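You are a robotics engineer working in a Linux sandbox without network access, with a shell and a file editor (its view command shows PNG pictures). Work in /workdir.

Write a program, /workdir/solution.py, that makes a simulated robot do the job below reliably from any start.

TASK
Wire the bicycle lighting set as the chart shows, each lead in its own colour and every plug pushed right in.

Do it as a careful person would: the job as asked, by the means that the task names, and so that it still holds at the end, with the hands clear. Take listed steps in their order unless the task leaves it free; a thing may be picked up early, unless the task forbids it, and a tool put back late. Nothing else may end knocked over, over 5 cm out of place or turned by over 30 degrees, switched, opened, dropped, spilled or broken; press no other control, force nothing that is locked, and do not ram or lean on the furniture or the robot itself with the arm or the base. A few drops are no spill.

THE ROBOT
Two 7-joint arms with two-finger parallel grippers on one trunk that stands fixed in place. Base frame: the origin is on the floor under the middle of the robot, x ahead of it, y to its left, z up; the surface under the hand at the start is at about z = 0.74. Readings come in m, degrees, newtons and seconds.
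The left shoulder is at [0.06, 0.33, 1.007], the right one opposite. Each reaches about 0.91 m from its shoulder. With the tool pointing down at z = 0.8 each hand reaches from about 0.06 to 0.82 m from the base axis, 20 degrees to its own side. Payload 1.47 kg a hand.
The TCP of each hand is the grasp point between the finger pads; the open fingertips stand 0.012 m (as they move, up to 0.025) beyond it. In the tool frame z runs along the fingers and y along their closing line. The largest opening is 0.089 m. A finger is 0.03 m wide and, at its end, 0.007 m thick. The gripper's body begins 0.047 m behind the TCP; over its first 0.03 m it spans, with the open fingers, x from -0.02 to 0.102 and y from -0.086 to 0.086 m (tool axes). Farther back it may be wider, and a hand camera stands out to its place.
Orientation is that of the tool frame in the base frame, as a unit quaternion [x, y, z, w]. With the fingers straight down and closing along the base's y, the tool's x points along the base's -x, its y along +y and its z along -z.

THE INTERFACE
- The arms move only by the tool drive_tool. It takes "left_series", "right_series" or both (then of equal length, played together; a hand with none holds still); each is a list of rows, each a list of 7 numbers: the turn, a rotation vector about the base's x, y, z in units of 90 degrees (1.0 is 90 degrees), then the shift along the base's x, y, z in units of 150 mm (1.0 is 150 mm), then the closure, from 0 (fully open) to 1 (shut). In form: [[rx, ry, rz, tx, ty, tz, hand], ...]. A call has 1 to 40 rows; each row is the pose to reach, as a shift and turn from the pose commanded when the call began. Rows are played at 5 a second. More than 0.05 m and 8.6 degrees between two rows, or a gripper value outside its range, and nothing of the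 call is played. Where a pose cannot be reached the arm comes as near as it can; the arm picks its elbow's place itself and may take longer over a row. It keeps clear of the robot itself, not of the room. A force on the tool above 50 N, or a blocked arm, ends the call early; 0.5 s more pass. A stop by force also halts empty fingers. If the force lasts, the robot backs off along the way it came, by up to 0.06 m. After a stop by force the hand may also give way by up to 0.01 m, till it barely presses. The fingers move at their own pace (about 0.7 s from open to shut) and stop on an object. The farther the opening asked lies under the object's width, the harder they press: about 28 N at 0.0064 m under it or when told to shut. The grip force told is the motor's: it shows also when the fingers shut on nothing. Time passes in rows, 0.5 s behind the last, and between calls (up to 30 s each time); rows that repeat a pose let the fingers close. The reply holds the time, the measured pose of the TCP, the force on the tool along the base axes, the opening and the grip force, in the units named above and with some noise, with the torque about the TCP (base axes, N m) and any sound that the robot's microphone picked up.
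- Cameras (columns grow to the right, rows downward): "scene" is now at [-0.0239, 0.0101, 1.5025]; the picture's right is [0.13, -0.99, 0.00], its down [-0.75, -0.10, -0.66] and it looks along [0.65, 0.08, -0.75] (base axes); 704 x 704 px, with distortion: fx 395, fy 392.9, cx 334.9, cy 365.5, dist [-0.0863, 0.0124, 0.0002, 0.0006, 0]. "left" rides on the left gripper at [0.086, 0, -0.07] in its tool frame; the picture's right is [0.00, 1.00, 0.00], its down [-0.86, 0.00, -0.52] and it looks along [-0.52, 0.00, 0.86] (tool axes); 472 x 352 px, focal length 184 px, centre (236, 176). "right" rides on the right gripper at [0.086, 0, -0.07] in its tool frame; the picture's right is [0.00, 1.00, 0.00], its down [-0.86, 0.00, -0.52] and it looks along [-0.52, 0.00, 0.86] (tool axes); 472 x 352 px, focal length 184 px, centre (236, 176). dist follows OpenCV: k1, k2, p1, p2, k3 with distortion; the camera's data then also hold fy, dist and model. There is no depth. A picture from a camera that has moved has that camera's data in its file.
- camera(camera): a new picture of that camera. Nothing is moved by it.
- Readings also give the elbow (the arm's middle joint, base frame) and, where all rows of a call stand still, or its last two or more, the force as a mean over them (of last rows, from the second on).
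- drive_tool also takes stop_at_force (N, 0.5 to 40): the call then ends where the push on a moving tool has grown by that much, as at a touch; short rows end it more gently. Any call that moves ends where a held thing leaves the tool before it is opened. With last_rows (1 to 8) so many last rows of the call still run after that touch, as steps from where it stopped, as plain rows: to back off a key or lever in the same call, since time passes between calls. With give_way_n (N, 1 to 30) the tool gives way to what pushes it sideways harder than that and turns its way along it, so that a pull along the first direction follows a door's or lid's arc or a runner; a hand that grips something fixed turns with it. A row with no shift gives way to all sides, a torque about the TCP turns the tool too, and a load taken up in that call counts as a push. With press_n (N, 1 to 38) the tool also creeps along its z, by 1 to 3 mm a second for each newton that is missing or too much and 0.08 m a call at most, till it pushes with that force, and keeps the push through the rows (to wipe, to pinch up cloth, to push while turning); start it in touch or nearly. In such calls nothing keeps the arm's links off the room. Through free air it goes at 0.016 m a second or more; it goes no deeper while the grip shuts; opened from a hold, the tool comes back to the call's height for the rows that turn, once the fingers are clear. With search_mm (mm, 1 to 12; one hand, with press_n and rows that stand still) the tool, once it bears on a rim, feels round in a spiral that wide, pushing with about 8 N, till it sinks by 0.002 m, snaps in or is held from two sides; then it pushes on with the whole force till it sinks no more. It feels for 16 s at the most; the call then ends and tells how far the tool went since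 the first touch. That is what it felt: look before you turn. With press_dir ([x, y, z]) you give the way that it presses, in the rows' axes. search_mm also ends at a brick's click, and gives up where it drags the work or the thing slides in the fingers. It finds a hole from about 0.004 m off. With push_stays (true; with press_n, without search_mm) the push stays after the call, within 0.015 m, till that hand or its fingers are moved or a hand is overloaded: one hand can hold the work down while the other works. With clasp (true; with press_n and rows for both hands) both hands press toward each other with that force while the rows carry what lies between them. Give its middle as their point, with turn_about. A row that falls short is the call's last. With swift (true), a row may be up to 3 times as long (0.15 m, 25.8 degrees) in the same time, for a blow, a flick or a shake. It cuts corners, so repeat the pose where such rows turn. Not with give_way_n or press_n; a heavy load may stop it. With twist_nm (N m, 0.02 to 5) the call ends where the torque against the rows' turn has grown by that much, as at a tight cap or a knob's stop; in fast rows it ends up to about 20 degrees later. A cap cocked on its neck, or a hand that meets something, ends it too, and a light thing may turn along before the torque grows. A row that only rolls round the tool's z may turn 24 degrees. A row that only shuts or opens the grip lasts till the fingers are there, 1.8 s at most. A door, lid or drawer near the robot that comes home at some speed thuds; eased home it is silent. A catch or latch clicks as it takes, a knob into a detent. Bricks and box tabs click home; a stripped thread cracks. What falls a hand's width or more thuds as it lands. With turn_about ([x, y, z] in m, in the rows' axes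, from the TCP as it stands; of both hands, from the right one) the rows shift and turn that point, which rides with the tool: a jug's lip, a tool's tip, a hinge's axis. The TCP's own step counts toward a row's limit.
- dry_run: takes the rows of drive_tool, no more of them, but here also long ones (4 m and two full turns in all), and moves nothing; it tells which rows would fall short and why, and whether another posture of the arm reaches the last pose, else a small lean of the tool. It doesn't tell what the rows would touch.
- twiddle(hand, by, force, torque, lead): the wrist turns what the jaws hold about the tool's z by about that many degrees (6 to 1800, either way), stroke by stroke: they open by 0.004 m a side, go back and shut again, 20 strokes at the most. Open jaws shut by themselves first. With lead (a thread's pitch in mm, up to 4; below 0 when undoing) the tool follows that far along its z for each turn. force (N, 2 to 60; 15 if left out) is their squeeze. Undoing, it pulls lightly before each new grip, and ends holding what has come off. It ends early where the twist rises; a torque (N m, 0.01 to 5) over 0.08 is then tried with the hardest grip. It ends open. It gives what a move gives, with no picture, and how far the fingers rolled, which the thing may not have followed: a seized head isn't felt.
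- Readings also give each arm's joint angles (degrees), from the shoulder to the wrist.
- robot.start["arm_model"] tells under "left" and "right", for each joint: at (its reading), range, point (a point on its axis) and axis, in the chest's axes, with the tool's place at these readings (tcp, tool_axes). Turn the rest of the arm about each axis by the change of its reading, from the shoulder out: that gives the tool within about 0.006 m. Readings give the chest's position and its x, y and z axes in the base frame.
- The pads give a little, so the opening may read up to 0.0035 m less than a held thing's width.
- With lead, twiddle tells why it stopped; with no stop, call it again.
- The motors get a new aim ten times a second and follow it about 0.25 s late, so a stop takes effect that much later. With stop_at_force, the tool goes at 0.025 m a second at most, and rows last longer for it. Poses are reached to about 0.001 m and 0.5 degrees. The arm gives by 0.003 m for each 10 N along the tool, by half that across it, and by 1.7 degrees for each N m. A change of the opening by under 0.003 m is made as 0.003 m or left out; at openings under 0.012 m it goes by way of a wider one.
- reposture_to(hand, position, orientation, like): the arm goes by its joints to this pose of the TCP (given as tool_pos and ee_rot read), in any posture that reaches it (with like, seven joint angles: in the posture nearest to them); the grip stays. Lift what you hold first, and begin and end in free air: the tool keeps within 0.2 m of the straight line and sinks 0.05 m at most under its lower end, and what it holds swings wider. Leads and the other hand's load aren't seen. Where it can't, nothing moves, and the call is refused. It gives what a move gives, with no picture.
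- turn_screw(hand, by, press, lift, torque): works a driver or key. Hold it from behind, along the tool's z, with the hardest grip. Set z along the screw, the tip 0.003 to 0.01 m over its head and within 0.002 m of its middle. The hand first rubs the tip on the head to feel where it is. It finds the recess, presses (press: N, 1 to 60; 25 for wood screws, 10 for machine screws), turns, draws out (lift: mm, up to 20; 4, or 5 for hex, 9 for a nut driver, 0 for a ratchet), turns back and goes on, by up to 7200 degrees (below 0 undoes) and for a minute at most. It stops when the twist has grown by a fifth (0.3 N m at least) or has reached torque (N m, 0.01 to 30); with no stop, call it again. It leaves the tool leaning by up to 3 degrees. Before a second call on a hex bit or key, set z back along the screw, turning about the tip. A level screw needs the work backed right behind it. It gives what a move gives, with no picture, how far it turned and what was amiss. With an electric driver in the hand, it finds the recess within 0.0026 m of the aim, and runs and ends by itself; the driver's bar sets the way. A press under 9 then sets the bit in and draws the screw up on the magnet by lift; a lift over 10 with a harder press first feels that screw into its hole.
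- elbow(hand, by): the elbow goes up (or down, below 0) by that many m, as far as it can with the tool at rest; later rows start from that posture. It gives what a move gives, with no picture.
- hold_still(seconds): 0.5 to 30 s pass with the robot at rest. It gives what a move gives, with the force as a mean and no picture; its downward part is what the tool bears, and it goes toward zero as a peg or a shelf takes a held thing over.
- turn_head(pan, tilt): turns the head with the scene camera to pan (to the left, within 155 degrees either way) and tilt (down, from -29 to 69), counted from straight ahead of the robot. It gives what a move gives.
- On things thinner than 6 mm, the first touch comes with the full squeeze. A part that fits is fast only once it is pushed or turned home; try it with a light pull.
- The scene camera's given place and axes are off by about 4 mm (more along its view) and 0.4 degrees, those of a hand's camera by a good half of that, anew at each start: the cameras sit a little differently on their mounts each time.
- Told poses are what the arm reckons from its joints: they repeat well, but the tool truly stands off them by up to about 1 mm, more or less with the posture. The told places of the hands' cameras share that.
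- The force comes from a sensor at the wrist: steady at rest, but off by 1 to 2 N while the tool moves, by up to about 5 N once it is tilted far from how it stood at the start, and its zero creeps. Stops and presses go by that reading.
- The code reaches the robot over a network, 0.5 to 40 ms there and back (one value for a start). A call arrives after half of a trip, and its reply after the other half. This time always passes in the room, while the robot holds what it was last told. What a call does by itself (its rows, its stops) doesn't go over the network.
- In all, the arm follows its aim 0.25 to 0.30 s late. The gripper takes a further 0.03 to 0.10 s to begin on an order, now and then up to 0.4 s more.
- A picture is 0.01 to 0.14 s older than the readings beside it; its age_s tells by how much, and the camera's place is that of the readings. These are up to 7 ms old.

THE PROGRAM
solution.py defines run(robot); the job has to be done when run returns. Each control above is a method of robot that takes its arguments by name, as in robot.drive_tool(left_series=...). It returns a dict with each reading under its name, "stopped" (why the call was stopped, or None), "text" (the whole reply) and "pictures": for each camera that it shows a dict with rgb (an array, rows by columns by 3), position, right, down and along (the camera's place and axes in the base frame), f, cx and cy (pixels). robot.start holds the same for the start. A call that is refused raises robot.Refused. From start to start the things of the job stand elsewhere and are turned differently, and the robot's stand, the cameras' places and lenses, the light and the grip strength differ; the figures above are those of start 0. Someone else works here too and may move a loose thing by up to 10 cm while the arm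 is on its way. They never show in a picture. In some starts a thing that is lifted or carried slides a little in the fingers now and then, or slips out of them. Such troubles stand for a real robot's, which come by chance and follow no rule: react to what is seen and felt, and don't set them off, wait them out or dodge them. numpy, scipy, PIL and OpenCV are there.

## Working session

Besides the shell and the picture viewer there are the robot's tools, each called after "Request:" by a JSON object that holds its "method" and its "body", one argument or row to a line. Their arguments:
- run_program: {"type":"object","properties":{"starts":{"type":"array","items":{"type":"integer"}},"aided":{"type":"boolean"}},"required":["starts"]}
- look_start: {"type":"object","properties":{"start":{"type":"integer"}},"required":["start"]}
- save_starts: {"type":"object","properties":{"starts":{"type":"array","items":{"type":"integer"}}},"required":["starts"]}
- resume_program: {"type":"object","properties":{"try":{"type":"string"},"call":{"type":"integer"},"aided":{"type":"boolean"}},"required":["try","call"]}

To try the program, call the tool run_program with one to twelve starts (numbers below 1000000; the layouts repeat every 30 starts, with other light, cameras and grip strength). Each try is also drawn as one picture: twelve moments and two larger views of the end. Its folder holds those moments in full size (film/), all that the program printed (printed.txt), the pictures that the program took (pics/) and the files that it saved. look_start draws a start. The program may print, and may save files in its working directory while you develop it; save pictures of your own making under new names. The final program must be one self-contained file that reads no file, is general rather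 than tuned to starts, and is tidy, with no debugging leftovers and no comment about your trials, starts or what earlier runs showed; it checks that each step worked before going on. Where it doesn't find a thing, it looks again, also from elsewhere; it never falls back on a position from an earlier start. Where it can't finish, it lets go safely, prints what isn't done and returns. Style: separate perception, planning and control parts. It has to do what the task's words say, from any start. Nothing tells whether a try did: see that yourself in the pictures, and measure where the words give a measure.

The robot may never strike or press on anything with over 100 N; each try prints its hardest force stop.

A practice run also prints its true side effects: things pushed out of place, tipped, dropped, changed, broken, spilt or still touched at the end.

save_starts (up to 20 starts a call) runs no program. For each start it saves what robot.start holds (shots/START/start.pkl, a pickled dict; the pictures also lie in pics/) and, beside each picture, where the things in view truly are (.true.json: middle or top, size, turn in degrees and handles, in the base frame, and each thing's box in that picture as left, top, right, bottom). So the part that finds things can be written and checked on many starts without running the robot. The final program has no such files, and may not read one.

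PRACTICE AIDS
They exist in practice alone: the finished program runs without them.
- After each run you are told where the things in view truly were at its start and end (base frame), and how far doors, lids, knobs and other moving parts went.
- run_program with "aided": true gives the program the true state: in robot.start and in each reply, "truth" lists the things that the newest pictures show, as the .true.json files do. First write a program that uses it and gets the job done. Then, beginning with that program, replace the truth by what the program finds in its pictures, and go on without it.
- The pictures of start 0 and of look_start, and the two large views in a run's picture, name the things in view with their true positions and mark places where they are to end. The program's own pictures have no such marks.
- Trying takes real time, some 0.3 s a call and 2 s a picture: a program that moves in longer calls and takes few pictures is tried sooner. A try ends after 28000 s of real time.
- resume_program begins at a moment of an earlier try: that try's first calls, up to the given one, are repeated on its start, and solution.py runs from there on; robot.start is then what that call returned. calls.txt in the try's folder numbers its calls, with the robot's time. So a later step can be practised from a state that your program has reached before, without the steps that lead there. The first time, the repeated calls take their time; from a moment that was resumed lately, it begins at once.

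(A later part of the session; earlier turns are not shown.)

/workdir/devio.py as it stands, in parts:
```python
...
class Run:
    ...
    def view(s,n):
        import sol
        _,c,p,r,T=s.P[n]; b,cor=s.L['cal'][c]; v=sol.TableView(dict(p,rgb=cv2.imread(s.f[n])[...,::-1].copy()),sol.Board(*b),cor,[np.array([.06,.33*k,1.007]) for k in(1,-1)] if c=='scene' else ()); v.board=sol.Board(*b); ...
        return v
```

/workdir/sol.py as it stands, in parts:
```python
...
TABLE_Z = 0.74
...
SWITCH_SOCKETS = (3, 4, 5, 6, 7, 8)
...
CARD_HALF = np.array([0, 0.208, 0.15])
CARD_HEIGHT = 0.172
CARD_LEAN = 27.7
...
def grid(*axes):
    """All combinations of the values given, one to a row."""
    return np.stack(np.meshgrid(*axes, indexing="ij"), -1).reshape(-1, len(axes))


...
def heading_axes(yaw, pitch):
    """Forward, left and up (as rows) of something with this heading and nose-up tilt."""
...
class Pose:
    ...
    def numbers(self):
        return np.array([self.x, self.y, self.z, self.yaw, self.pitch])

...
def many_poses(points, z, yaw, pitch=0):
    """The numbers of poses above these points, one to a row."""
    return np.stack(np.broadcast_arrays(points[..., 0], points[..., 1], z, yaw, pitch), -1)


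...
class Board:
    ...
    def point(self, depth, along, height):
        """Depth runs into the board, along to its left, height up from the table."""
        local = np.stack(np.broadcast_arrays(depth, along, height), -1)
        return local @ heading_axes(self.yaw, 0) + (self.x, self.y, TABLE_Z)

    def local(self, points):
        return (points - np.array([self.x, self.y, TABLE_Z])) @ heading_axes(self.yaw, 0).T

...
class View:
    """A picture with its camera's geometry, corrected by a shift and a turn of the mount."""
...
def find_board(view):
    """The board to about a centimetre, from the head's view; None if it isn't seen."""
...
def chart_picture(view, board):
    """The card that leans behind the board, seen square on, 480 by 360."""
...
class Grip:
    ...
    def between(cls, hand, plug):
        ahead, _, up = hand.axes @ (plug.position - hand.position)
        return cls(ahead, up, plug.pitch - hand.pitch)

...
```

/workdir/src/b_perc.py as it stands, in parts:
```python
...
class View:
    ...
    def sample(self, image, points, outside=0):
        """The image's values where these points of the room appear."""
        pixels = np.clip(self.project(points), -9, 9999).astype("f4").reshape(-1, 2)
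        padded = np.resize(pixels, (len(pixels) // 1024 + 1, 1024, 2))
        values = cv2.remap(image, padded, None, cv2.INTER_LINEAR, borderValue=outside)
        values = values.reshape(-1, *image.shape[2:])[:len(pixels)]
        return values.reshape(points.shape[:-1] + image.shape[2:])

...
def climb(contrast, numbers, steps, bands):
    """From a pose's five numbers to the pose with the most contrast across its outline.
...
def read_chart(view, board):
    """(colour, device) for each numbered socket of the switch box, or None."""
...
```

```bash
cd /workdir; cat src/e_job.py
```

```text
class Job:
    """The whole task, step by step."""

    # Poses for measuring the sockets: along, depth, height, turn outward, pitch.
    SURVEY_POSES = ((0.26, -0.12, 0.10, 10, 30), (0.20, -0.09, 0.085, -10, 12),
                    (0.10, -0.09, 0.085, 50, 12), (0.05, -0.05, 0.085, 0, 12))
    MOST_MOVES = 80
    MOST_ROUNDS = 8
    MOST_SETBACKS = 8               # in a row, before the sockets are inspected
    RIGHT_IN = 0.0015               # a plug that seems to stand out more is pushed again
    PUSHED_IN = 0.005               # what the camera's error may leave of a gap after that

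    def __init__(self, robot):
        self.robot = robot
        self.troubles = (Setback, robot.Refused)
        self.arms = {side: Arm(robot, side) for side in SIDES}
        self.board = self.head_correction = self.planner = self.layout = None
        self.chart = {}                 # colour: its two sockets
        self.seated = set()
        self.missed = set()             # sockets that a plug has failed to go into
        self.tries = dict.fromkeys(COLOURS, 0)

    @property
    def complete(self):
        return len(self.seated) == len(SOCKET_ALONG)

    # ---- learning the set ----

    def park(self):
        for arm in self.arms.values():
            arm.park()

    def head_picture(self):
        self.park()
        return self.robot.camera(camera="scene")["pictures"]["scene"]

    def read_set(self):
        for pan, tilt in ((0, 48), (0, 36), (15, 44), (-15, 44)):
            self.robot.turn_head(pan=pan, tilt=tilt)
            view = View(self.head_picture())
            rough = find_board(view)
            chart = rough and read_chart(view, rough)
            if chart:
                break
        else:
            raise Setback("the board and its chart couldn't be made out")
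        labels = self.measure_sockets(rough)
        self.board = Board(*np.mean([(a.board.x, a.board.y, a.board.yaw) for a in self.arms.values()], 0))
        self.head_correction = np.r_[view.axes @ (self.board.x - rough.x, self.board.y - rough.y, 0), 0, 0, 0]
        for number, (socket, (colour, device)) in enumerate(zip(SWITCH_SOCKETS, chart), 1):
            self.chart[colour] = (socket, DEVICE_SOCKETS[labels.index(DEVICES[device])])
            print(f"chart: {number} - {colour} - {device}")
        kinematics = {side: arm.kinematics for side, arm in self.arms.items()}
        self.planner = Planner(kinematics, self.board, self.chart)

    def measure_sockets(self, rough):
        """Each arm measures its half of the board; returns the devices' labels from left to right."""
        for nearer in (0, 0.015, -0.02):
            inks = []
            for arm, sockets in zip(self.arms.values(), (DEVICE_SOCKETS[:3], DEVICE_SOCKETS[3:])):
                sign, arm.board, pictures = SIDES[arm.side], rough, []
                for along, depth, height, turn, pitch in self.SURVEY_POSES:
                    pose = rough.pose(depth + nearer, sign * (along - nearer), height, sign * turn, pitch)
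                    arm.visit(backed_off(rough, pose, margin=0.025))
                    pictures.append(arm.picture())
                arm.park()
                measured = calibrate(pictures, rough)
                if measured is None:
                    break
                arm.board, arm.correction = measured
                inks += [label_ink(View(pictures[0], arm.correction), arm.board, s) for s in sockets]
            else:
                labels = read_words(inks, list(DEVICES.values()))
                if labels:
                    return labels
        raise Setback("the sockets and their labels couldn't be made out")

    # ---- looking at the leads ----

    def open_sockets(self, colour):
        return [socket for socket in self.chart[colour] if socket not in self.seated]

    def find_leads(self, view, colours):
        leads = [find_lead(view, self.board, colour, [s for s in self.chart[colour] if s in self.seated])
                 for colour in colours]
        return {lead.colour: lead for lead in leads if lead}

    def survey(self):
        """How the leads lie.  If the head sees none that is unfinished, the hands look as well."""
        shoulders = [arm.kinematics.shoulder for arm in self.arms.values()]
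        scene = TableView(self.head_picture(), self.board, self.head_correction, shoulders)
        leads = self.find_leads(scene, self.chart)
        for side, along in itertools.product(SIDES, (0.4, 0.12)):
            if not any(lead.loose for lead in leads.values()):
                arm = self.arms[side]
                arm.approach(self.board.pose(-0.16, along * SIDES[side], 0.26))
                leads.update(self.find_leads(arm.look(), set(self.chart) - set(leads)))
                arm.park()
        return Layout(scene, self.board, leads)

    def next_move(self):
        """A lead that has taken many tries waits until the others have had theirs."""
        self.layout = self.survey()
        colours = sorted(self.planner.order(self.layout), key=lambda colour: self.tries[colour] // 12)
        return next(filter(None, (self.planner.move(self.layout, colour) for colour in colours)), None)

    def close_in(self, move, hand, opening):
        """Bring the move's arm over a thing; returns it, and the view from above."""
        arm = self.arms[move.posture.side]
        arm.set_opening(opening)
        arm.approach(lookouts(arm.board, hand)[0], move.posture)
        return arm, arm.look()

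    # ---- moving a lead by its cord ----

    def shift(self, move):
        arm, view = self.close_in(move, move.place, CORD_OPENING)
        sides = lookouts(arm.board, move.place)[1:]
        if not arm.can_follow(*sides, replace(move.place, z=TOUCH_Z), *move.path):
            raise Setback(f"the {arm.side} arm can't carry the {move.colour} lead that way")
        views = [view] + [arm.look_from(pose) for pose in sides]
        cord = measure_cord(views, move.colour, move.place)
        if cord is None:
            raise Setback(f"the {move.colour} cord isn't where it was seen")
        near = surroundings(views, move.colour, cord, CORD_RADIUS)
        if near.covered or near.low and cord.z < CORD_Z + 0.005:
            raise Blocked(f"something lies close to the {move.colour} cord")
        over_table = arm.board.local(cord.position)[0] > -TABLE_FRONT - 0.025
        tips = max(cord.z - (0.003 if near.low else 0.006), TABLE_Z - 0.001 if over_table else 0)
        arm.reach_down(replace(cord, z=tips + FINGER_LENGTH), CORD_OPENING,
                       cord.z + 0.005 if near.high else None)
        arm.set_opening(0)
        if not 0.0012 < arm.opening < 0.0045:
            raise Setback(f"the fingers didn't shut on the {move.colour} cord alone")
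        arm.go(*move.path, guard=3)
        arm.release(0.1)

    # ---- moving a plug ----

    def place(self, move):
        arm, grip = self.pick(move, move.goal)
        self.put_down(arm, grip.hand(move.goal))

    def wire(self, move):
        seat = self.arms[move.posture.side].board.seat(move.socket)
        arm, grip = self.pick(move, seat.shifted(ahead=0.004))
        ready = grip.hand(seat.shifted(ahead=PLUG_HALF[0] - PLUG_TIP - 0.004, up=0.0005))
        try:
            self.carry(arm, ready.shifted(ahead=-0.008))
            arm.follow(ready)
            arm.settle(ready)
            if self.push_home(arm, grip.hand(seat), feel=move.socket in self.missed):
                self.seated.add(move.socket)
            elif self.draw_back(arm):
                self.missed.add(move.socket)
                raise Setback(f"the {move.colour} plug didn't go in")
        except Setback:
            if arm.opening > 0.008:
                self.put_down(arm, grip.hand(self.planner.putting_back(self.layout, move)))
            raise
        arm.release()
        if not self.check_seat(arm, move.colour, move.socket):
            raise Setback(f"the {move.colour} plug didn't stay in")
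        print(f"{move.colour} plug is in")

    def pick(self, move, goal):
        """Measure a plug from close by and grip it for the way to `goal`; returns arm and grip."""
        colour = move.colour
        arm, view = self.close_in(move, grasp_pose(move.place), PLUG_OPENING)
        found = [plug for score, plug in find_plugs(view, arm.board, colour) if score > 0.35]
        rough = min(found, key=move.place.distance, default=None)
        rough = rough and facing(view, colour, rough)
        if not rough or rough.distance(move.place) > 0.05 or abs(wrap(rough.yaw - move.place.yaw)) > 45:
            raise Setback(f"the {colour} plug isn't where it was seen")
        rough = replace(rough, yaw=move.place.yaw + wrap(rough.yaw - move.place.yaw))
        hand = grasp_pose(rough)
        sides = lookouts(arm.board, hand)[1:]
        if not arm.can_follow(*sides, hand, *carry_path(arm.board, hand, grasp_pose(goal))):
            raise Setback(f"the {arm.side} arm can't carry the {colour} plug that way")

        views = [view] + [arm.look_from(pose) for pose in sides]
        plug = measure_plug(views, colour, rough)
        plug = replace(plug, yaw=hand.yaw + wrap(plug.yaw - hand.yaw))
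        if min(plug_score(view, colour, plug) for view in views) < 0.25:
            raise Setback(f"the {colour} plug has moved")
        near = surroundings(views, colour, plug.shifted(ahead=-GRIP_BACK), PLUG_HALF[2])
        crowded = near.high or near.low
        hand = grasp_pose(plug, TABLE_Z + 2 * CORD_RADIUS * crowded)
        if near.covered or not -42 < plug.pitch < 35 or overreach(arm.board, hand) > 0:
            raise Blocked(f"the fingers can't get at the {colour} plug")
        top = plug.z + PLUG_HALF[2] + PLUG_HALF[0] * abs(np.sin(np.radians(plug.pitch)))
        short = arm.reach_down(hand, NARROW_OPENING if crowded else PLUG_OPENING,
                               top + 0.004 if near.high else None)
        if short > 0.002:
            raise Blocked(f"the fingers met something beside the {colour} plug")
        arm.set_opening(0)
        widest = 0.0145 if crowded else 0.0195      # a plug may lie on its edge
        if not 0.011 < arm.opening < widest:
            raise Setback(f"the fingers didn't shut on the {colour} plug alone")
        return arm, Grip.between(arm.pose, plug)

    def carry(self, arm, goal):
        held = arm.opening
        arm.go(*carry_path(arm.board, arm.pose, goal), guard=5)
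        if arm.opening < held - 0.003:
            raise Setback("the plug has slipped in the fingers")

    def put_down(self, arm, hand):
        self.carry(arm, hand.shifted(up=0.015))
        arm.follow(hand.shifted(up=0.001), stride=0.003, guard=4)
        arm.release()

    def push_home(self, arm, home, feel=False):
        """Push until the plug snaps in, then take the load off; returns whether it went in."""
        inward = heading_axes(home.yaw, 0)[0]
        idle = arm.push_along(inward)

        def short():
            return (home.position - arm.pose.position) @ inward

        arm.press(inward, 10, 1.6, **({"search_mm": 6} if feel else {}))
        snapped = arm.heard_snap
        for force, needed in ((20, 0.011), (32, 0.0085), (38, 0.007)):
            if not snapped and -0.004 < short() < needed:
                arm.press(inward, force, 2)
                snapped = arm.heard_snap
        for _ in range(5):
            load = arm.push_along(inward) - idle
            if load < 2.5:
                break
            arm.drive([np.r_[0, 0, 0, -inward * load * 0.0003 / 0.15]] * 3)
        return snapped

    def draw_back(self, arm):
        """Take a plug back from its socket; returns False if it holds against a light pull."""
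        start = arm.pose
        for _ in range(2):
            arm.follow(start.shifted(ahead=-0.015), stride=0.004, guard=8)
            if not arm.reply["stopped"]:
                return True
        return arm.pose.distance(start) > 0.005

    # ---- checking ----

    def gap(self, arm, colour, seat):
        """How far a plug stands out from its seat, as the hand above it sees; None if it is gone."""
        gap = seating_gap(arm.look(), colour, seat)
        for left in (0.025, -0.025):
            if gap is None:
                arm.visit(grasp_pose(seat).shifted(left=left, up=0.085))
                gap = seating_gap(arm.look(), colour, seat)
        return gap

    def check_seat(self, arm, colour, socket):
        """Whether a plug is right in; one that leaves a doubt is gripped and pushed again."""
        seat = arm.board.seat(socket)
        gap = self.gap(arm, colour, seat)
        if gap is not None and (gap > self.RIGHT_IN or socket not in self.seated):
            hand = grasp_pose(seat.shifted(ahead=-gap))
            arm.visit(hand.shifted(up=0.06))
            if arm.reach_down(hand, PLUG_OPENING) < 0.002:
                arm.set_opening(0)
                self.push_home(arm, grasp_pose(seat))
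                self.seated.add(socket)
            arm.release()
            gap = self.gap(arm, colour, seat)
        if gap is None or gap > self.PUSHED_IN:
            self.seated.discard(socket)
        return socket in self.seated

    def inspect(self):
        """Look at every plug once more; those that aren't in count as open again."""
        colours = {socket: colour for colour, sockets in self.chart.items() for socket in sockets}
        for arm in self.arms.values():
            self.park()
            for socket in sorted(colours):
                if self.planner.handy_side(socket) == arm.side:
                    arm.visit(grasp_pose(arm.board.seat(socket)).shifted(up=0.06))
                    self.check_seat(arm, colours[socket], socket)
        self.park()

    # ---- the whole ----

    def let_go(self):
        """Put down whatever a hand holds, and take the fingers out from among the leads."""
        for arm in self.arms.values():
            holding = arm.closure == 1 and arm.opening > 0.001
            if holding and arm.pose.z > TOUCH_Z + 0.015:
                clear = backed_off(arm.board, arm.pose, margin=0.04)
                arm.follow(clear, replace(clear, z=TOUCH_Z + 0.008), guard=4)
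            if holding or arm.pose.z < TOUCH_Z + 0.04:
                arm.release(0.15)

    def recover(self, trouble):
        print(f"trying again: {trouble}")
        self.let_go()

    def make_moves(self):
        """Look and move by turns, for as long as there is something to do and it goes well enough."""
        while not self.complete and sum(self.tries.values()) < self.MOST_MOVES:
            move = self.next_move()
            if move is None:
                self.planner.forget_failures()
                return
            self.tries[move.colour] += 1
            try:
                {Wiring: self.wire, Placing: self.place, Shift: self.shift}[type(move)](move)
                self.planner.note_success(move)
            except self.troubles as trouble:
                self.planner.note_failure(move, isinstance(trouble, Blocked))
                self.recover(trouble)
                if len(self.planner.failures) % self.MOST_SETBACKS == 0:
                    return

    def work(self):
        for _ in range(self.MOST_ROUNDS):
            try:
                if self.planner is None:
                    self.read_set()
                self.make_moves()
                self.inspect()
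                if self.complete:
                    return
            except self.troubles as trouble:
                self.recover(trouble)


def run(robot):
    job = Job(robot)
    for part in (job.work, job.let_go, job.park):
        try:
            part()
        except job.troubles as trouble:
            print(f"stopped: {trouble}")
    undone = [colour for colour in job.chart if job.open_sockets(colour)] if job.chart else COLOURS
    print(f"not done: {', '.join(undone)}" if undone else "all leads are in")
```

```bash
cd /workdir; ls runs/016_start85393 runs/016_start85393/pics | head -40; cat devio.py; ls shots | wc -l; ls shots/0; ls runs
```

```text
runs/016_start85393:
__pycache__
calls.txt
dbg.txt
film
film.png
log.pkl
pics
printed.txt
sol_used.py
solution.py

runs/016_start85393/pics:
000_left.json
000_left.png
000_right.json
000_right.png
000_scene.json
000_scene.png
005_scene.json
005_scene.png
008_scene.json
008_scene.png
011_scene.json
011_scene.png
014_scene.json
014_scene.png
017_scene.json
017_scene.png
020_scene.json
020_scene.png
023_scene.json
023_scene.png
026_scene.json
026_scene.png
029_scene.json
029_scene.png
032_scene.json
032_scene.png
035_scene.json
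import glob,pickle,re,cv2,numpy as np
def files(r):
    r=r if 'start' in r else r.replace('_','_start')
    allp=[f for f in sorted(glob.glob(f'runs/{r}/pics/*.png'),key=lambda f:int(f.split('/')[-1].split('_')[0])) if not f.split('/')[-1].startswith('000_')]
    ns=[int(m) for m in re.findall(r'#(\d+) cam ',open(f'runs/{r}/dbg.txt').read())]
    return dict(sorted(zip(ns[::-1],allp[::-1])))
class Run:
    def __init__(s,r):
        s.f=files(r); s.dir='runs/'+(r if 'start' in r else r.replace('_','_start')); s.L=pickle.load(open(s.dir+'/log.pkl','rb')); s.P={p[0]:p for p in s.L['pics']}
    def view(s,n):
        import sol
        _,c,p,r,T=s.P[n]; b,cor=s.L['cal'][c]; v=sol.TableView(dict(p,rgb=cv2.imread(s.f[n])[...,::-1].copy()),sol.Board(*b),cor,[np.array([.06,.33*k,1.007]) for k in(1,-1)] if c=='scene' else ()); v.board=sol.Board(*b); v.truth=T; v.read=r; v.side=c; v.n=n
        return v
30
pics
start.pkl
003_start0
004_start0
005_start0
006_start0
006_start12
006_start22
007_start0
008_start0
008_start12
008_start22
008_start3
009_start3
010_start0
010_start1
010_start12
010_start2
010_start22
010_start3
010_start4
010_start5
011_start10
011_start11
011_start12
011_start13
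011_start14
011_start2
011_start4
011_start5
011_start6
011_start7
011_start8
011_start9
012_start15
012_start16
012_start17
012_start18
012_start19
012_start20
012_start21
012_start23
012_start24
012_start25
012_start26
012_start9
013_start27
013_start28
013_start29
014_start3009
014_start3045
014_start3076
014_start3090
014_start3121
014_start3152
014_start3183
014_start3214
014_start3245
014_start3276
014_start3307
014_start3338
015_start3090
016_start108077
016_start219408
016_start330739
016_start40020
016_start442070
016_start51370
016_start553401
016_start62711
016_start664732
016_start74052
016_start85393
016_start96734
```

```bash
cd /workdir; cat > t20.py <<'EOF'
import sys,json,cv2,numpy as np
from sol import *
def load(f):
    p=json.load(open(f[:-4]+'.json')); p['rgb']=cv2.imread(f)[...,::-1].copy(); return p
fs=['runs/016_start85393/pics/005_scene.png','runs/016_start330739/pics/005_scene.png','runs/016_start40020/pics/005_scene.png']
rows=[]
for f in fs:
    p=load(f); v=View(p); b=find_board(v)
    c=chart_picture(v,b)
    crop=cv2.resize(p['rgb'][120:390,170:530],(480,360),interpolation=cv2.INTER_CUBIC)
    rows.append(np.hstack([crop,c]))
cv2.imwrite('v/a.png',np.vstack(rows)[...,::-1])
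EOF
python3 t20.py; ls shots/0/pics; python3 -c "
import json;print(json.dumps(json.load(open('/workdir/shots/0/pics/000_scene.true.json')))[:2500])"
```

```text
000_left.json
000_left.png
000_left.true.json
000_right.json
000_right.png
000_right.true.json
000_scene.json
000_scene.png
000_scene.true.json
{"time_s": 0.0, "things": [{"name": "red lead", "centre": [0.422, 0.095, 0.744], "corners": [[0.511, 0.153, 0.746], [0.348, 0.113, 0.746], [0.369, 0.041, 0.742], [0.529, 0.091, 0.746]], "top_z": 0.747, "box": [301, 397, 352, 469]}, {"name": "red plug", "centre": [0.532, 0.159, 0.746], "size": [0.013, 0.013, 0.05], "yaw": -74.0, "tilt": 90, "foot_top_z": [0.74, 0.753], "box": [302, 384, 309, 401]}, {"name": "red plug", "centre": [0.551, 0.096, 0.746], "size": [0.013, 0.013, 0.05], "yaw": -77.0, "tilt": 90, "foot_top_z": [0.74, 0.753], "box": [329, 381, 335, 397]}, {"name": "green lead", "centre": [0.417, -0.306, 0.743], "corners": [[0.507, -0.25, 0.746], [0.341, -0.291, 0.742], [0.367, -0.36, 0.742], [0.523, -0.314, 0.746]], "top_z": 0.747, "box": [478, 416, 542, 496]}, {"name": "green plug", "centre": [0.529, -0.244, 0.746], "size": [0.013, 0.013, 0.05], "yaw": -76.0, "tilt": 90, "foot_top_z": [0.74, 0.753], "box": [472, 403, 481, 421]}, {"name": "green plug", "centre": [0.545, -0.308, 0.746], "size": [0.013, 0.013, 0.05], "yaw": -76.0, "tilt": 90, "foot_top_z": [0.74, 0.753], "box": [498, 400, 508, 418]}, {"name": "white lead", "centre": [0.371, 0.432, 0.743], "corners": [[0.313, 0.482, 0.742], [0.299, 0.414, 0.742], [0.46, 0.374, 0.746], [0.477, 0.438, 0.746]], "top_z": 0.747, "box": [138, 398, 210, 473]}, {"name": "white plug", "centre": [0.499, 0.432, 0.746], "size": [0.013, 0.013, 0.05], "yaw": -105.0, "tilt": 90, "foot_top_z": [0.74, 0.753], "box": [185, 384, 198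, 400]}, {"name": "white plug", "centre": [0.482, 0.368, 0.746], "size": [0.013, 0.013, 0.05], "yaw": -105.0, "tilt": 90, "foot_top_z": [0.74, 0.753], "box": [207, 392, 221, 408]}, {"name": "yellow lead", "centre": [0.373, 0.048, 0.743], "corners": [[0.326, 0.113, 0.742], [0.296, 0.056, 0.742], [0.448, -0.028, 0.747], [0.477, 0.031, 0.747]], "top_z": 0.747, "box": [309, 417, 382, 493]}, {"name": "yellow plug", "centre": [0.498, 0.021, 0.747], "size": [0.013, 0.013, 0.05], "yaw": -114.0, "tilt": 89, "foot_top_z": [0.74, 0.754], "box": [355, 402, 367, 418]}, {"name": "yellow plug", "centre": [0.469, -0.037, 0.746], "size": [0.013, 0.013, 0.05], "yaw": -115.0, "tilt": 90, "foot_top_z": [0.74, 0.753], "box": [380, 415, 392, 432]}, {"name": "blue lead", "centre": [0.325, 0.304, 0.743], "corners": [[0.294, 0.368, 0.742], [0.247, 0.317, 0.741], [0.393, 0.222, 0.746], [0.428, 0.278, 0.746]], "top_z": 0.747, "box": [184, 423, 265, 500]}, {"name": "blue plug", "centre": [0.447, 0.266, 0.746], "size": [
```

View /workdir/v/a.png

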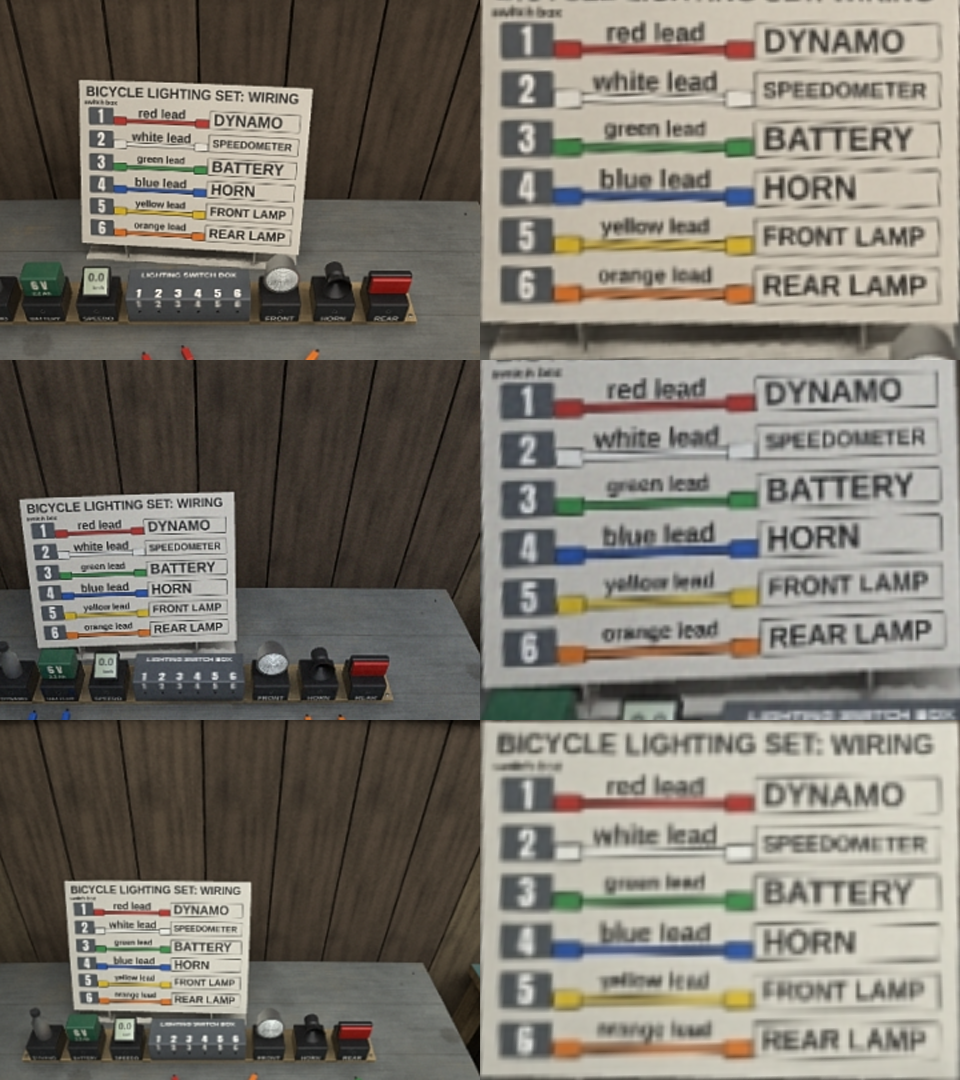

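```bash
cd /workdir; cp -r src src_016; cat > /tmp/e.py <<'EOF'
from ed import *
between('src/b_perc.py','def chart_picture(view, board):','def read_chart(view, board):','''def chart_picture(view, board):
    """The card that leans behind the board, seen square on, 480 by 360.

    It is found by its light rim, and by the column of dark fields that bear the sockets' numbers.
    """
    run = np.linspace(-0.95, 0.95, 12)
    rim = np.vstack([grid([0], (-1, 1), run), grid([0], run, (-1, 1))]) * CARD_HALF
    fields = grid([0], (0.73, 0.87), 0.583 - 0.272 * np.arange(len(SWITCH_SOCKETS))) * CARD_HALF
    half_row = np.array([0, 0, 0.136]) * CARD_HALF

    def contrast(cards, band):
        axes = heading_axes(cards[:, 3], cards[:, 4])

        def lightness(spots):
            return view.sample(view.log_grey, cards[:, None, :3] + spots @ axes).mean(1)

        return (lightness(rim * (1 - band)) - lightness(rim * (1 + band))
                + 0.5 * (lightness(fields - half_row) - lightness(fields)))

    depth, along, turn = grid(np.arange(0.16, 0.3, 0.008), np.arange(-0.2, 0.2, 0.008),
                              np.arange(-20, 21, 2)).T
    cards = many_poses(board.point(depth, along, 0), TABLE_Z + CARD_HEIGHT, board.yaw + turn, -CARD_LEAN)
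    card = climb(contrast, cards[contrast(cards, 0.035).argmax()], (0.004, 0.004, 0.004, 1, 1),
                 bands=(0.025, 0.015, 0.015, 0.015))
    left, up = np.meshgrid(np.linspace(1, -1, 480), np.linspace(1, -1, 360))
    return view.sample(view.rgb, card.position + (np.dstack([0 * up, left, up]) * CARD_HALF) @ card.axes)


''')
EOF
cat ed.py; PYTHONPATH=. python3 /tmp/e.py; sh build.sh; grep -n "def read_chart" -B5 -A3 sol.py; python3 t20.py; nproc
```

```text
def edit(p,*pairs):
    s=open(p).read()
    for a,b in pairs:
        assert s.count(a)==1,(p,a,s.count(a))
        s=s.replace(a,b)
    open(p,'w').write(s)
def between(p,a,b,new):
    s=open(p).read(); i=s.index(a); j=s.index(b,i) if b else len(s)
    open(p,'w').write(s[:i]+new+s[j:])
459-                 bands=(0.025, 0.015, 0.015, 0.015))
460-    left, up = np.meshgrid(np.linspace(1, -1, 480), np.linspace(1, -1, 360))
461-    return view.sample(view.rgb, card.position + (np.dstack([0 * up, left, up]) * CARD_HALF) @ card.axes)
462-
463-
464:def read_chart(view, board):
465-    """(colour, device) for each numbered socket of the switch box, or None."""
466-    card = chart_picture(view, board)
467-    card = card / np.maximum(np.percentile(card.reshape(-1, 3), 75, axis=0), 1).astype("f4")
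2
```

Request:
{"method": "save_starts", "body": {
  "starts": [700001,700032,700063,700094,700125,700156,700187,700218,700249,700280,700311,700342,700373,700404,700435,700466,700497,700528,700559,700590]
}}

```text
shots/700001: start.pkl, pics/000_scene.true.json, pics/000_right.true.json, pics/000_left.true.json
shots/700032: start.pkl, pics/000_scene.true.json, pics/000_right.true.json, pics/000_left.true.json
shots/700063: start.pkl, pics/000_scene.true.json, pics/000_right.true.json, pics/000_left.true.json
shots/700094: start.pkl, pics/000_scene.true.json, pics/000_right.true.json, pics/000_left.true.json
shots/700125: start.pkl, pics/000_scene.true.json, pics/000_right.true.json, pics/000_left.true.json
shots/700156: start.pkl, pics/000_scene.true.json, pics/000_right.true.json, pics/000_left.true.json
shots/700187: start.pkl, pics/000_scene.true.json, pics/000_right.true.json, pics/000_left.true.json
shots/700218: start.pkl, pics/000_scene.true.json, pics/000_right.true.json, pics/000_left.true.json
shots/700249: start.pkl, pics/000_scene.true.json, pics/000_right.true.json, pics/000_left.true.json
shots/700280: start.pkl, pics/000_scene.true.json, pics/000_right.true.json, pics/000_left.true.json
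shots/700311: start.pkl, pics/000_scene.true.json, pics/000_right.true.json, pics/000_left.true.json
shots/700342: start.pkl, pics/000_scene.true.json, pics/000_right.true.json, pics/000_left.true.json
shots/700373: start.pkl, pics/000_scene.true.json, pics/000_right.true.json, pics/000_left.true.json
shots/700404: start.pkl, pics/000_scene.true.json, pics/000_right.true.json, pics/000_left.true.json
shots/700435: start.pkl, pics/000_scene.true.json, pics/000_right.true.json, pics/000_left.true.json
shots/700466: start.pkl, pics/000_scene.true.json, pics/000_right.true.json, pics/000_left.true.json
shots/700497: start.pkl, pics/000_scene.true.json, pics/000_right.true.json, pics/000_left.true.json
shots/700528: start.pkl, pics/000_scene.true.json, pics/000_right.true.json, pics/000_left.true.json
shots/700559: start.pkl, pics/000_scene.true.json, pics/000_right.true.json, pics/000_left.true.json
shots/700590: start.pkl, pics/000_scene.true.json, pics/000_right.true.json, pics/000_left.true.json
```

View /workdir/v/a.png

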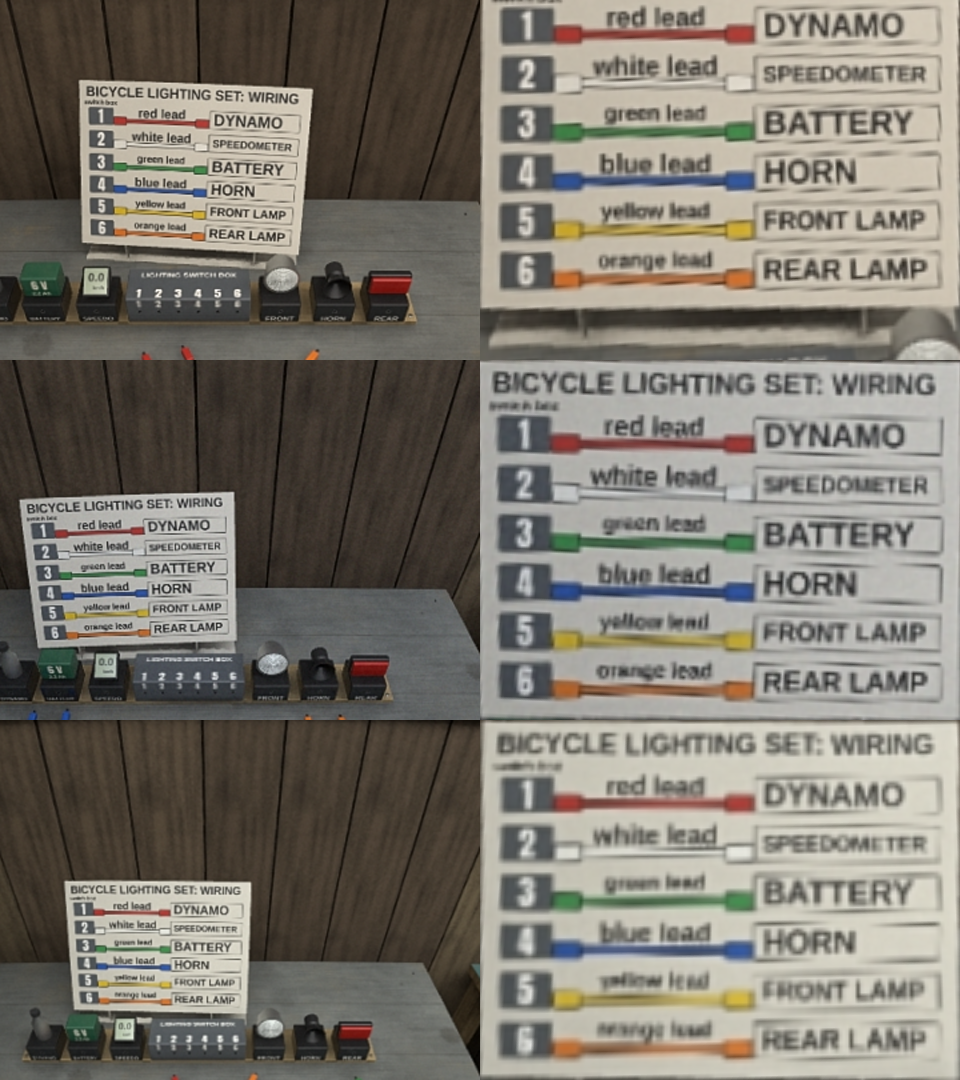

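Request:
{"method": "save_starts", "body": {
  "starts": [710001,710032,710063,710094,710125,710156,710187,710218,710249,710280,710311,710342,710373,710404,710435,710466,710497,710528,710559,710590]
}}

```text
shots/710001: start.pkl, pics/000_scene.true.json, pics/000_right.true.json, pics/000_left.true.json
shots/710032: start.pkl, pics/000_scene.true.json, pics/000_right.true.json, pics/000_left.true.json
shots/710063: start.pkl, pics/000_scene.true.json, pics/000_right.true.json, pics/000_left.true.json
shots/710094: start.pkl, pics/000_scene.true.json, pics/000_right.true.json, pics/000_left.true.json
shots/710125: start.pkl, pics/000_scene.true.json, pics/000_right.true.json, pics/000_left.true.json
shots/710156: start.pkl, pics/000_scene.true.json, pics/000_right.true.json, pics/000_left.true.json
shots/710187: start.pkl, pics/000_scene.true.json, pics/000_right.true.json, pics/000_left.true.json
shots/710218: start.pkl, pics/000_scene.true.json, pics/000_right.true.json, pics/000_left.true.json
shots/710249: start.pkl, pics/000_scene.true.json, pics/000_right.true.json, pics/000_left.true.json
shots/710280: start.pkl, pics/000_scene.true.json, pics/000_right.true.json, pics/000_left.true.json
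shots/710311: start.pkl, pics/000_scene.true.json, pics/000_right.true.json, pics/000_left.true.json
shots/710342: start.pkl, pics/000_scene.true.json, pics/000_right.true.json, pics/000_left.true.json
shots/710373: start.pkl, pics/000_scene.true.json, pics/000_right.true.json, pics/000_left.true.json
shots/710404: start.pkl, pics/000_scene.true.json, pics/000_right.true.json, pics/000_left.true.json
shots/710435: start.pkl, pics/000_scene.true.json, pics/000_right.true.json, pics/000_left.true.json
shots/710466: start.pkl, pics/000_scene.true.json, pics/000_right.true.json, pics/000_left.true.json
shots/710497: start.pkl, pics/000_scene.true.json, pics/000_right.true.json, pics/000_left.true.json
shots/710528: start.pkl, pics/000_scene.true.json, pics/000_right.true.json, pics/000_left.true.json
shots/710559: start.pkl, pics/000_scene.true.json, pics/000_right.true.json, pics/000_left.true.json
shots/710590: start.pkl, pics/000_scene.true.json, pics/000_right.true.json, pics/000_left.true.json
```

Request:
{"method": "save_starts", "body": {
  "starts": [720001,720032,720063,720094,720125,720156,720187,720218,720249,720280,720311,720342,720373,720404,720435,720466,720497,720528,720559,720590]
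}}

```text
shots/720001: start.pkl, pics/000_scene.true.json, pics/000_right.true.json, pics/000_left.true.json
shots/720032: start.pkl, pics/000_scene.true.json, pics/000_right.true.json, pics/000_left.true.json
shots/720063: start.pkl, pics/000_scene.true.json, pics/000_right.true.json, pics/000_left.true.json
shots/720094: start.pkl, pics/000_scene.true.json, pics/000_right.true.json, pics/000_left.true.json
shots/720125: start.pkl, pics/000_scene.true.json, pics/000_right.true.json, pics/000_left.true.json
shots/720156: start.pkl, pics/000_scene.true.json, pics/000_right.true.json, pics/000_left.true.json
shots/720187: start.pkl, pics/000_scene.true.json, pics/000_right.true.json, pics/000_left.true.json
shots/720218: start.pkl, pics/000_scene.true.json, pics/000_right.true.json, pics/000_left.true.json
shots/720249: start.pkl, pics/000_scene.true.json, pics/000_right.true.json, pics/000_left.true.json
shots/720280: start.pkl, pics/000_scene.true.json, pics/000_right.true.json, pics/000_left.true.json
shots/720311: start.pkl, pics/000_scene.true.json, pics/000_right.true.json, pics/000_left.true.json
shots/720342: start.pkl, pics/000_scene.true.json, pics/000_right.true.json, pics/000_left.true.json
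shots/720373: start.pkl, pics/000_scene.true.json, pics/000_right.true.json, pics/000_left.true.json
shots/720404: start.pkl, pics/000_scene.true.json, pics/000_right.true.json, pics/000_left.true.json
shots/720435: start.pkl, pics/000_scene.true.json, pics/000_right.true.json, pics/000_left.true.json
shots/720466: start.pkl, pics/000_scene.true.json, pics/000_right.true.json, pics/000_left.true.json
shots/720497: start.pkl, pics/000_scene.true.json, pics/000_right.true.json, pics/000_left.true.json
shots/720528: start.pkl, pics/000_scene.true.json, pics/000_right.true.json, pics/000_left.true.json
shots/720559: start.pkl, pics/000_scene.true.json, pics/000_right.true.json, pics/000_left.true.json
shots/720590: start.pkl, pics/000_scene.true.json, pics/000_right.true.json, pics/000_left.true.json
```

Request:
{"method": "save_starts", "body": {
  "starts": [730001,730032,730063,730094,730125,730156,730187,730218,730249,730280,730311,730342,730373,730404,730435,730466,730497,730528,730559,730590]
}}

```text
shots/730001: start.pkl, pics/000_scene.true.json, pics/000_right.true.json, pics/000_left.true.json
shots/730032: start.pkl, pics/000_scene.true.json, pics/000_right.true.json, pics/000_left.true.json
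shots/730063: start.pkl, pics/000_scene.true.json, pics/000_right.true.json, pics/000_left.true.json
shots/730094: start.pkl, pics/000_scene.true.json, pics/000_right.true.json, pics/000_left.true.json
shots/730125: start.pkl, pics/000_scene.true.json, pics/000_right.true.json, pics/000_left.true.json
shots/730156: start.pkl, pics/000_scene.true.json, pics/000_right.true.json, pics/000_left.true.json
shots/730187: start.pkl, pics/000_scene.true.json, pics/000_right.true.json, pics/000_left.true.json
shots/730218: start.pkl, pics/000_scene.true.json, pics/000_right.true.json, pics/000_left.true.json
shots/730249: start.pkl, pics/000_scene.true.json, pics/000_right.true.json, pics/000_left.true.json
shots/730280: start.pkl, pics/000_scene.true.json, pics/000_right.true.json, pics/000_left.true.json
shots/730311: start.pkl, pics/000_scene.true.json, pics/000_right.true.json, pics/000_left.true.json
shots/730342: start.pkl, pics/000_scene.true.json, pics/000_right.true.json, pics/000_left.true.json
shots/730373: start.pkl, pics/000_scene.true.json, pics/000_right.true.json, pics/000_left.true.json
shots/730404: start.pkl, pics/000_scene.true.json, pics/000_right.true.json, pics/000_left.true.json
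shots/730435: start.pkl, pics/000_scene.true.json, pics/000_right.true.json, pics/000_left.true.json
shots/730466: start.pkl, pics/000_scene.true.json, pics/000_right.true.json, pics/000_left.true.json
shots/730497: start.pkl, pics/000_scene.true.json, pics/000_right.true.json, pics/000_left.true.json
shots/730528: start.pkl, pics/000_scene.true.json, pics/000_right.true.json, pics/000_left.true.json
shots/730559: start.pkl, pics/000_scene.true.json, pics/000_right.true.json, pics/000_left.true.json
shots/730590: start.pkl, pics/000_scene.true.json, pics/000_right.true.json, pics/000_left.true.json
```

Request:
{"method": "save_starts", "body": {
  "starts": [740001,740032,740063,740094,740125,740156,740187,740218,740249,740280,740311,740342,740373,740404,740435,740466,740497,740528,740559,740590]
}}

```text
shots/740001: start.pkl, pics/000_scene.true.json, pics/000_right.true.json, pics/000_left.true.json
shots/740032: start.pkl, pics/000_scene.true.json, pics/000_right.true.json, pics/000_left.true.json
shots/740063: start.pkl, pics/000_scene.true.json, pics/000_right.true.json, pics/000_left.true.json
shots/740094: start.pkl, pics/000_scene.true.json, pics/000_right.true.json, pics/000_left.true.json
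shots/740125: start.pkl, pics/000_scene.true.json, pics/000_right.true.json, pics/000_left.true.json
shots/740156: start.pkl, pics/000_scene.true.json, pics/000_right.true.json, pics/000_left.true.json
shots/740187: start.pkl, pics/000_scene.true.json, pics/000_right.true.json, pics/000_left.true.json
shots/740218: start.pkl, pics/000_scene.true.json, pics/000_right.true.json, pics/000_left.true.json
shots/740249: start.pkl, pics/000_scene.true.json, pics/000_right.true.json, pics/000_left.true.json
shots/740280: start.pkl, pics/000_scene.true.json, pics/000_right.true.json, pics/000_left.true.json
shots/740311: start.pkl, pics/000_scene.true.json, pics/000_right.true.json, pics/000_left.true.json
shots/740342: start.pkl, pics/000_scene.true.json, pics/000_right.true.json, pics/000_left.true.json
shots/740373: start.pkl, pics/000_scene.true.json, pics/000_right.true.json, pics/000_left.true.json
shots/740404: start.pkl, pics/000_scene.true.json, pics/000_right.true.json, pics/000_left.true.json
shots/740435: start.pkl, pics/000_scene.true.json, pics/000_right.true.json, pics/000_left.true.json
shots/740466: start.pkl, pics/000_scene.true.json, pics/000_right.true.json, pics/000_left.true.json
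shots/740497: start.pkl, pics/000_scene.true.json, pics/000_right.true.json, pics/000_left.true.json
shots/740528: start.pkl, pics/000_scene.true.json, pics/000_right.true.json, pics/000_left.true.json
shots/740559: start.pkl, pics/000_scene.true.json, pics/000_right.true.json, pics/000_left.true.json
shots/740590: start.pkl, pics/000_scene.true.json, pics/000_right.true.json, pics/000_left.true.json
```

Request:
{"method": "save_starts", "body": {
  "starts": [750001,750032,750063,750094,750125,750156,750187,750218,750249,750280,750311,750342,750373,750404,750435,750466,750497,750528,750559,750590]
}}

```text
shots/750001: start.pkl, pics/000_scene.true.json, pics/000_right.true.json, pics/000_left.true.json
shots/750032: start.pkl, pics/000_scene.true.json, pics/000_right.true.json, pics/000_left.true.json
shots/750063: start.pkl, pics/000_scene.true.json, pics/000_right.true.json, pics/000_left.true.json
shots/750094: start.pkl, pics/000_scene.true.json, pics/000_right.true.json, pics/000_left.true.json
shots/750125: start.pkl, pics/000_scene.true.json, pics/000_right.true.json, pics/000_left.true.json
shots/750156: start.pkl, pics/000_scene.true.json, pics/000_right.true.json, pics/000_left.true.json
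shots/750187: start.pkl, pics/000_scene.true.json, pics/000_right.true.json, pics/000_left.true.json
shots/750218: start.pkl, pics/000_scene.true.json, pics/000_right.true.json, pics/000_left.true.json
shots/750249: start.pkl, pics/000_scene.true.json, pics/000_right.true.json, pics/000_left.true.json
shots/750280: start.pkl, pics/000_scene.true.json, pics/000_right.true.json, pics/000_left.true.json
shots/750311: start.pkl, pics/000_scene.true.json, pics/000_right.true.json, pics/000_left.true.json
shots/750342: start.pkl, pics/000_scene.true.json, pics/000_right.true.json, pics/000_left.true.json
shots/750373: start.pkl, pics/000_scene.true.json, pics/000_right.true.json, pics/000_left.true.json
shots/750404: start.pkl, pics/000_scene.true.json, pics/000_right.true.json, pics/000_left.true.json
shots/750435: start.pkl, pics/000_scene.true.json, pics/000_right.true.json, pics/000_left.true.json
shots/750466: start.pkl, pics/000_scene.true.json, pics/000_right.true.json, pics/000_left.true.json
shots/750497: start.pkl, pics/000_scene.true.json, pics/000_right.true.json, pics/000_left.true.json
shots/750528: start.pkl, pics/000_scene.true.json, pics/000_right.true.json, pics/000_left.true.json
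shots/750559: start.pkl, pics/000_scene.true.json, pics/000_right.true.json, pics/000_left.true.json
shots/750590: start.pkl, pics/000_scene.true.json, pics/000_right.true.json, pics/000_left.true.json
```

```bash
cd /workdir; cat > t21.py <<'EOF'
import sys,json,cv2,numpy as np,glob,time
from sol import *
def load(f):
    p=json.load(open(f[:-4]+'.json')); p['rgb']=cv2.imread(f)[...,::-1].copy(); return p
def fit(view,board,wide=True):
    run = np.linspace(-0.95, 0.95, 12)
    rim = np.vstack([grid([0], (-1, 1), run), grid([0], run, (-1, 1))]) * CARD_HALF
    fields = grid([0], (0.73, 0.87), 0.583 - 0.272 * np.arange(6)) * CARD_HALF
    half_row = np.array([0, 0, 0.136]) * CARD_HALF
    def contrast(cards, band):
        axes = heading_axes(cards[:, 3], cards[:, 4])
        def lightness(spots): return view.sample(view.log_grey, cards[:, None, :3] + spots @ axes).mean(1)
        return (lightness(rim * (1 - band)) - lightness(rim * (1 + band)) + 0.5 * (lightness(fields - half_row) - lightness(fields)))
    depth, along, turn,h = grid(np.arange(0.1, 0.4, 0.008), np.arange(-0.25, 0.25, 0.008), np.arange(-24, 25, 2),(0.15,0.172,0.195)).T
    cards = many_poses(board.point(depth, along, 0), TABLE_Z + h, board.yaw + turn, -CARD_LEAN)
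    c=np.concatenate([contrast(p,0.035) for p in np.array_split(cards,20)])
    out=[]
    for i in np.argsort(-c)[:3]:
        card=climb(contrast, cards[i], (0.004, 0.004, 0.004, 1, 1), bands=(0.025, 0.015, 0.015, 0.015))
        out.append((contrast(card.numbers[None],0.015)[0],c[i],card))
    return max(out,key=lambda o:o[0])
for f in ['runs/016_start85393/pics/005_scene.png','runs/016_start330739/pics/005_scene.png']+[f'shots/{i}/pics/000_scene.png' for i in range(30)]:
    v=View(load(f)); b=find_board(v)
    if b is None: print(f,None); continue
    s,c,card=fit(v,b); print(f,round(s,2),round(c,2),b.local(card.position).round(3),round(card.yaw-b.yaw,1),round(card.pitch,1), np.round([b.x,b.y,b.yaw],3))
EOF
time python3 t21.py
```

```text
runs/016_start85393/pics/005_scene.png 1.4 1.4 [ 0.217 -0.004  0.193] -5.5 -28.2 [0.666 0.058 0.   ]
runs/016_start330739/pics/005_scene.png 1.36 1.39 [0.187 0.113 0.192] 2.6 -28.2 [0.618 0.062 0.   ]
shots/0/pics/000_scene.png 1.14 0.95 [0.193 0.09  0.183] -1.4 -27.6 [ 0.612  0.046 -0.3  ]
shots/1/pics/000_scene.png 1.33 1.35 [0.216 0.038 0.176] -0.4 -28.3 [ 0.65  -0.004 -1.2  ]
shots/2/pics/000_scene.png 1.11 1.08 [ 0.22  -0.038  0.177] -5.0 -31.6 [ 0.608  0.    -0.8  ]
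shots/3/pics/000_scene.png 1.15 1.06 [ 0.202 -0.026  0.184] 0.2 -29.0 [ 0.61  -0.054 -0.3  ]
shots/4/pics/000_scene.png 1.17 1.19 [ 0.223 -0.026  0.18 ] -1.3 -29.4 [ 0.714  0.048 -0.3  ]
shots/5/pics/000_scene.png 1.35 1.14 [ 0.214 -0.005  0.183] -6.5 -27.0 [ 0.664 -0.102 -0.3  ]
shots/6/pics/000_scene.png 1.02 0.83 [ 0.202 -0.006  0.185] 2.4 -27.3 [ 0.618 -0.098  0.   ]
shots/7/pics/000_scene.png 1.32 1.39 [0.235 0.034 0.175] -2.8 -28.8 [ 0.654  0.034 -0.8  ]
shots/8/pics/000_scene.png 1.23 1.16 [0.231 0.056 0.18 ] -0.5 -29.4 [0.706 0.046 4.   ]
shots/9/pics/000_scene.png 0.76 0.76 [0.228 0.04  0.177] 2.6 -28.8 [ 0.664 -0.054 -0.3  ]
shots/10/pics/000_scene.png 1.27 1.16 [ 0.222 -0.074  0.166] 3.2 -27.3 [ 0.604 -0.058  0.   ]
shots/11/pics/000_scene.png 0.81 0.77 [0.221 0.06  0.182] -5.2 -31.9 [ 0.658 -0.044 -1.7  ]
shots/12/pics/000_scene.png 1.38 1.42 [0.203 0.075 0.189] 6.6 -27.0 [ 0.718 -0.008  0.   ]
shots/13/pics/000_scene.png 1.27 1.32 [ 0.233 -0.     0.175] -5.4 -27.8 [0.652 0.05  0.   ]
shots/14/pics/000_scene.png None
shots/15/pics/000_scene.png None
shots/16/pics/000_scene.png 1.17 1.29 [ 0.226 -0.004  0.176] 6.2 -27.0 [ 0.702 -0.012  2.6  ]
shots/17/pics/000_scene.png 1.43 1.44 [0.207 0.091 0.171] 2.5 -28.0 [ 0.656  0.044 -0.3  ]
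shots/18/pics/000_scene.png 0.71 0.78 [0.219 0.115 0.173] 3.5 -30.8 [0.602 0.042 0.8  ]
shots/19/pics/000_scene.png 1.17 1.17 [0.202 0.117 0.178] 3.2 -28.9 [0.606 0.042 0.   ]
shots/20/pics/000_scene.png 1.42 1.48 [0.228 0.032 0.178] 4.9 -30.2 [0.714 0.054 0.3  ]
shots/21/pics/000_scene.png 1.23 1.11 [ 0.209 -0.071  0.186] -5.1 -29.4 [0.672 0.056 0.3  ]
shots/22/pics/000_scene.png 0.97 1.07 [ 0.227 -0.05   0.18 ] -4.4 -29.6 [ 0.66  -0.114  0.   ]
shots/23/pics/000_scene.png 1.02 1.03 [ 0.21  -0.101  0.175] 3.8 -26.4 [ 0.702 -0.048  0.   ]
shots/24/pics/000_scene.png 0.93 0.92 [0.214 0.078 0.183] -7.6 -25.6 [ 0.668 -0.048  0.   ]
shots/25/pics/000_scene.png 1.28 1.28 [ 0.206 -0.029  0.18 ] -1.1 -28.4 [ 0.652 -0.054 -0.6  ]
shots/26/pics/000_scene.png 1.02 1.21 [0.211 0.004 0.173] -0.6 -29.6 [ 0.698 -0.002 -1.2  ]
shots/27/pics/000_scene.png 1.21 1.43 [0.214 0.046 0.181] -0.7 -29.6 [ 0.702  0.012 -1.4  ]
shots/28/pics/000_scene.png 1.17 1.15 [0.232 0.076 0.188] 1.0 -26.2 [ 0.67  -0.052 -0.3  ]
shots/29/pics/000_scene.png 1.32 1.24 [0.202 0.014 0.183] 3.0 -28.6 [ 0.664  0.05  -0.8  ]
real	2m4.828s
user	2m22.687s
sys	0m18.927s
```

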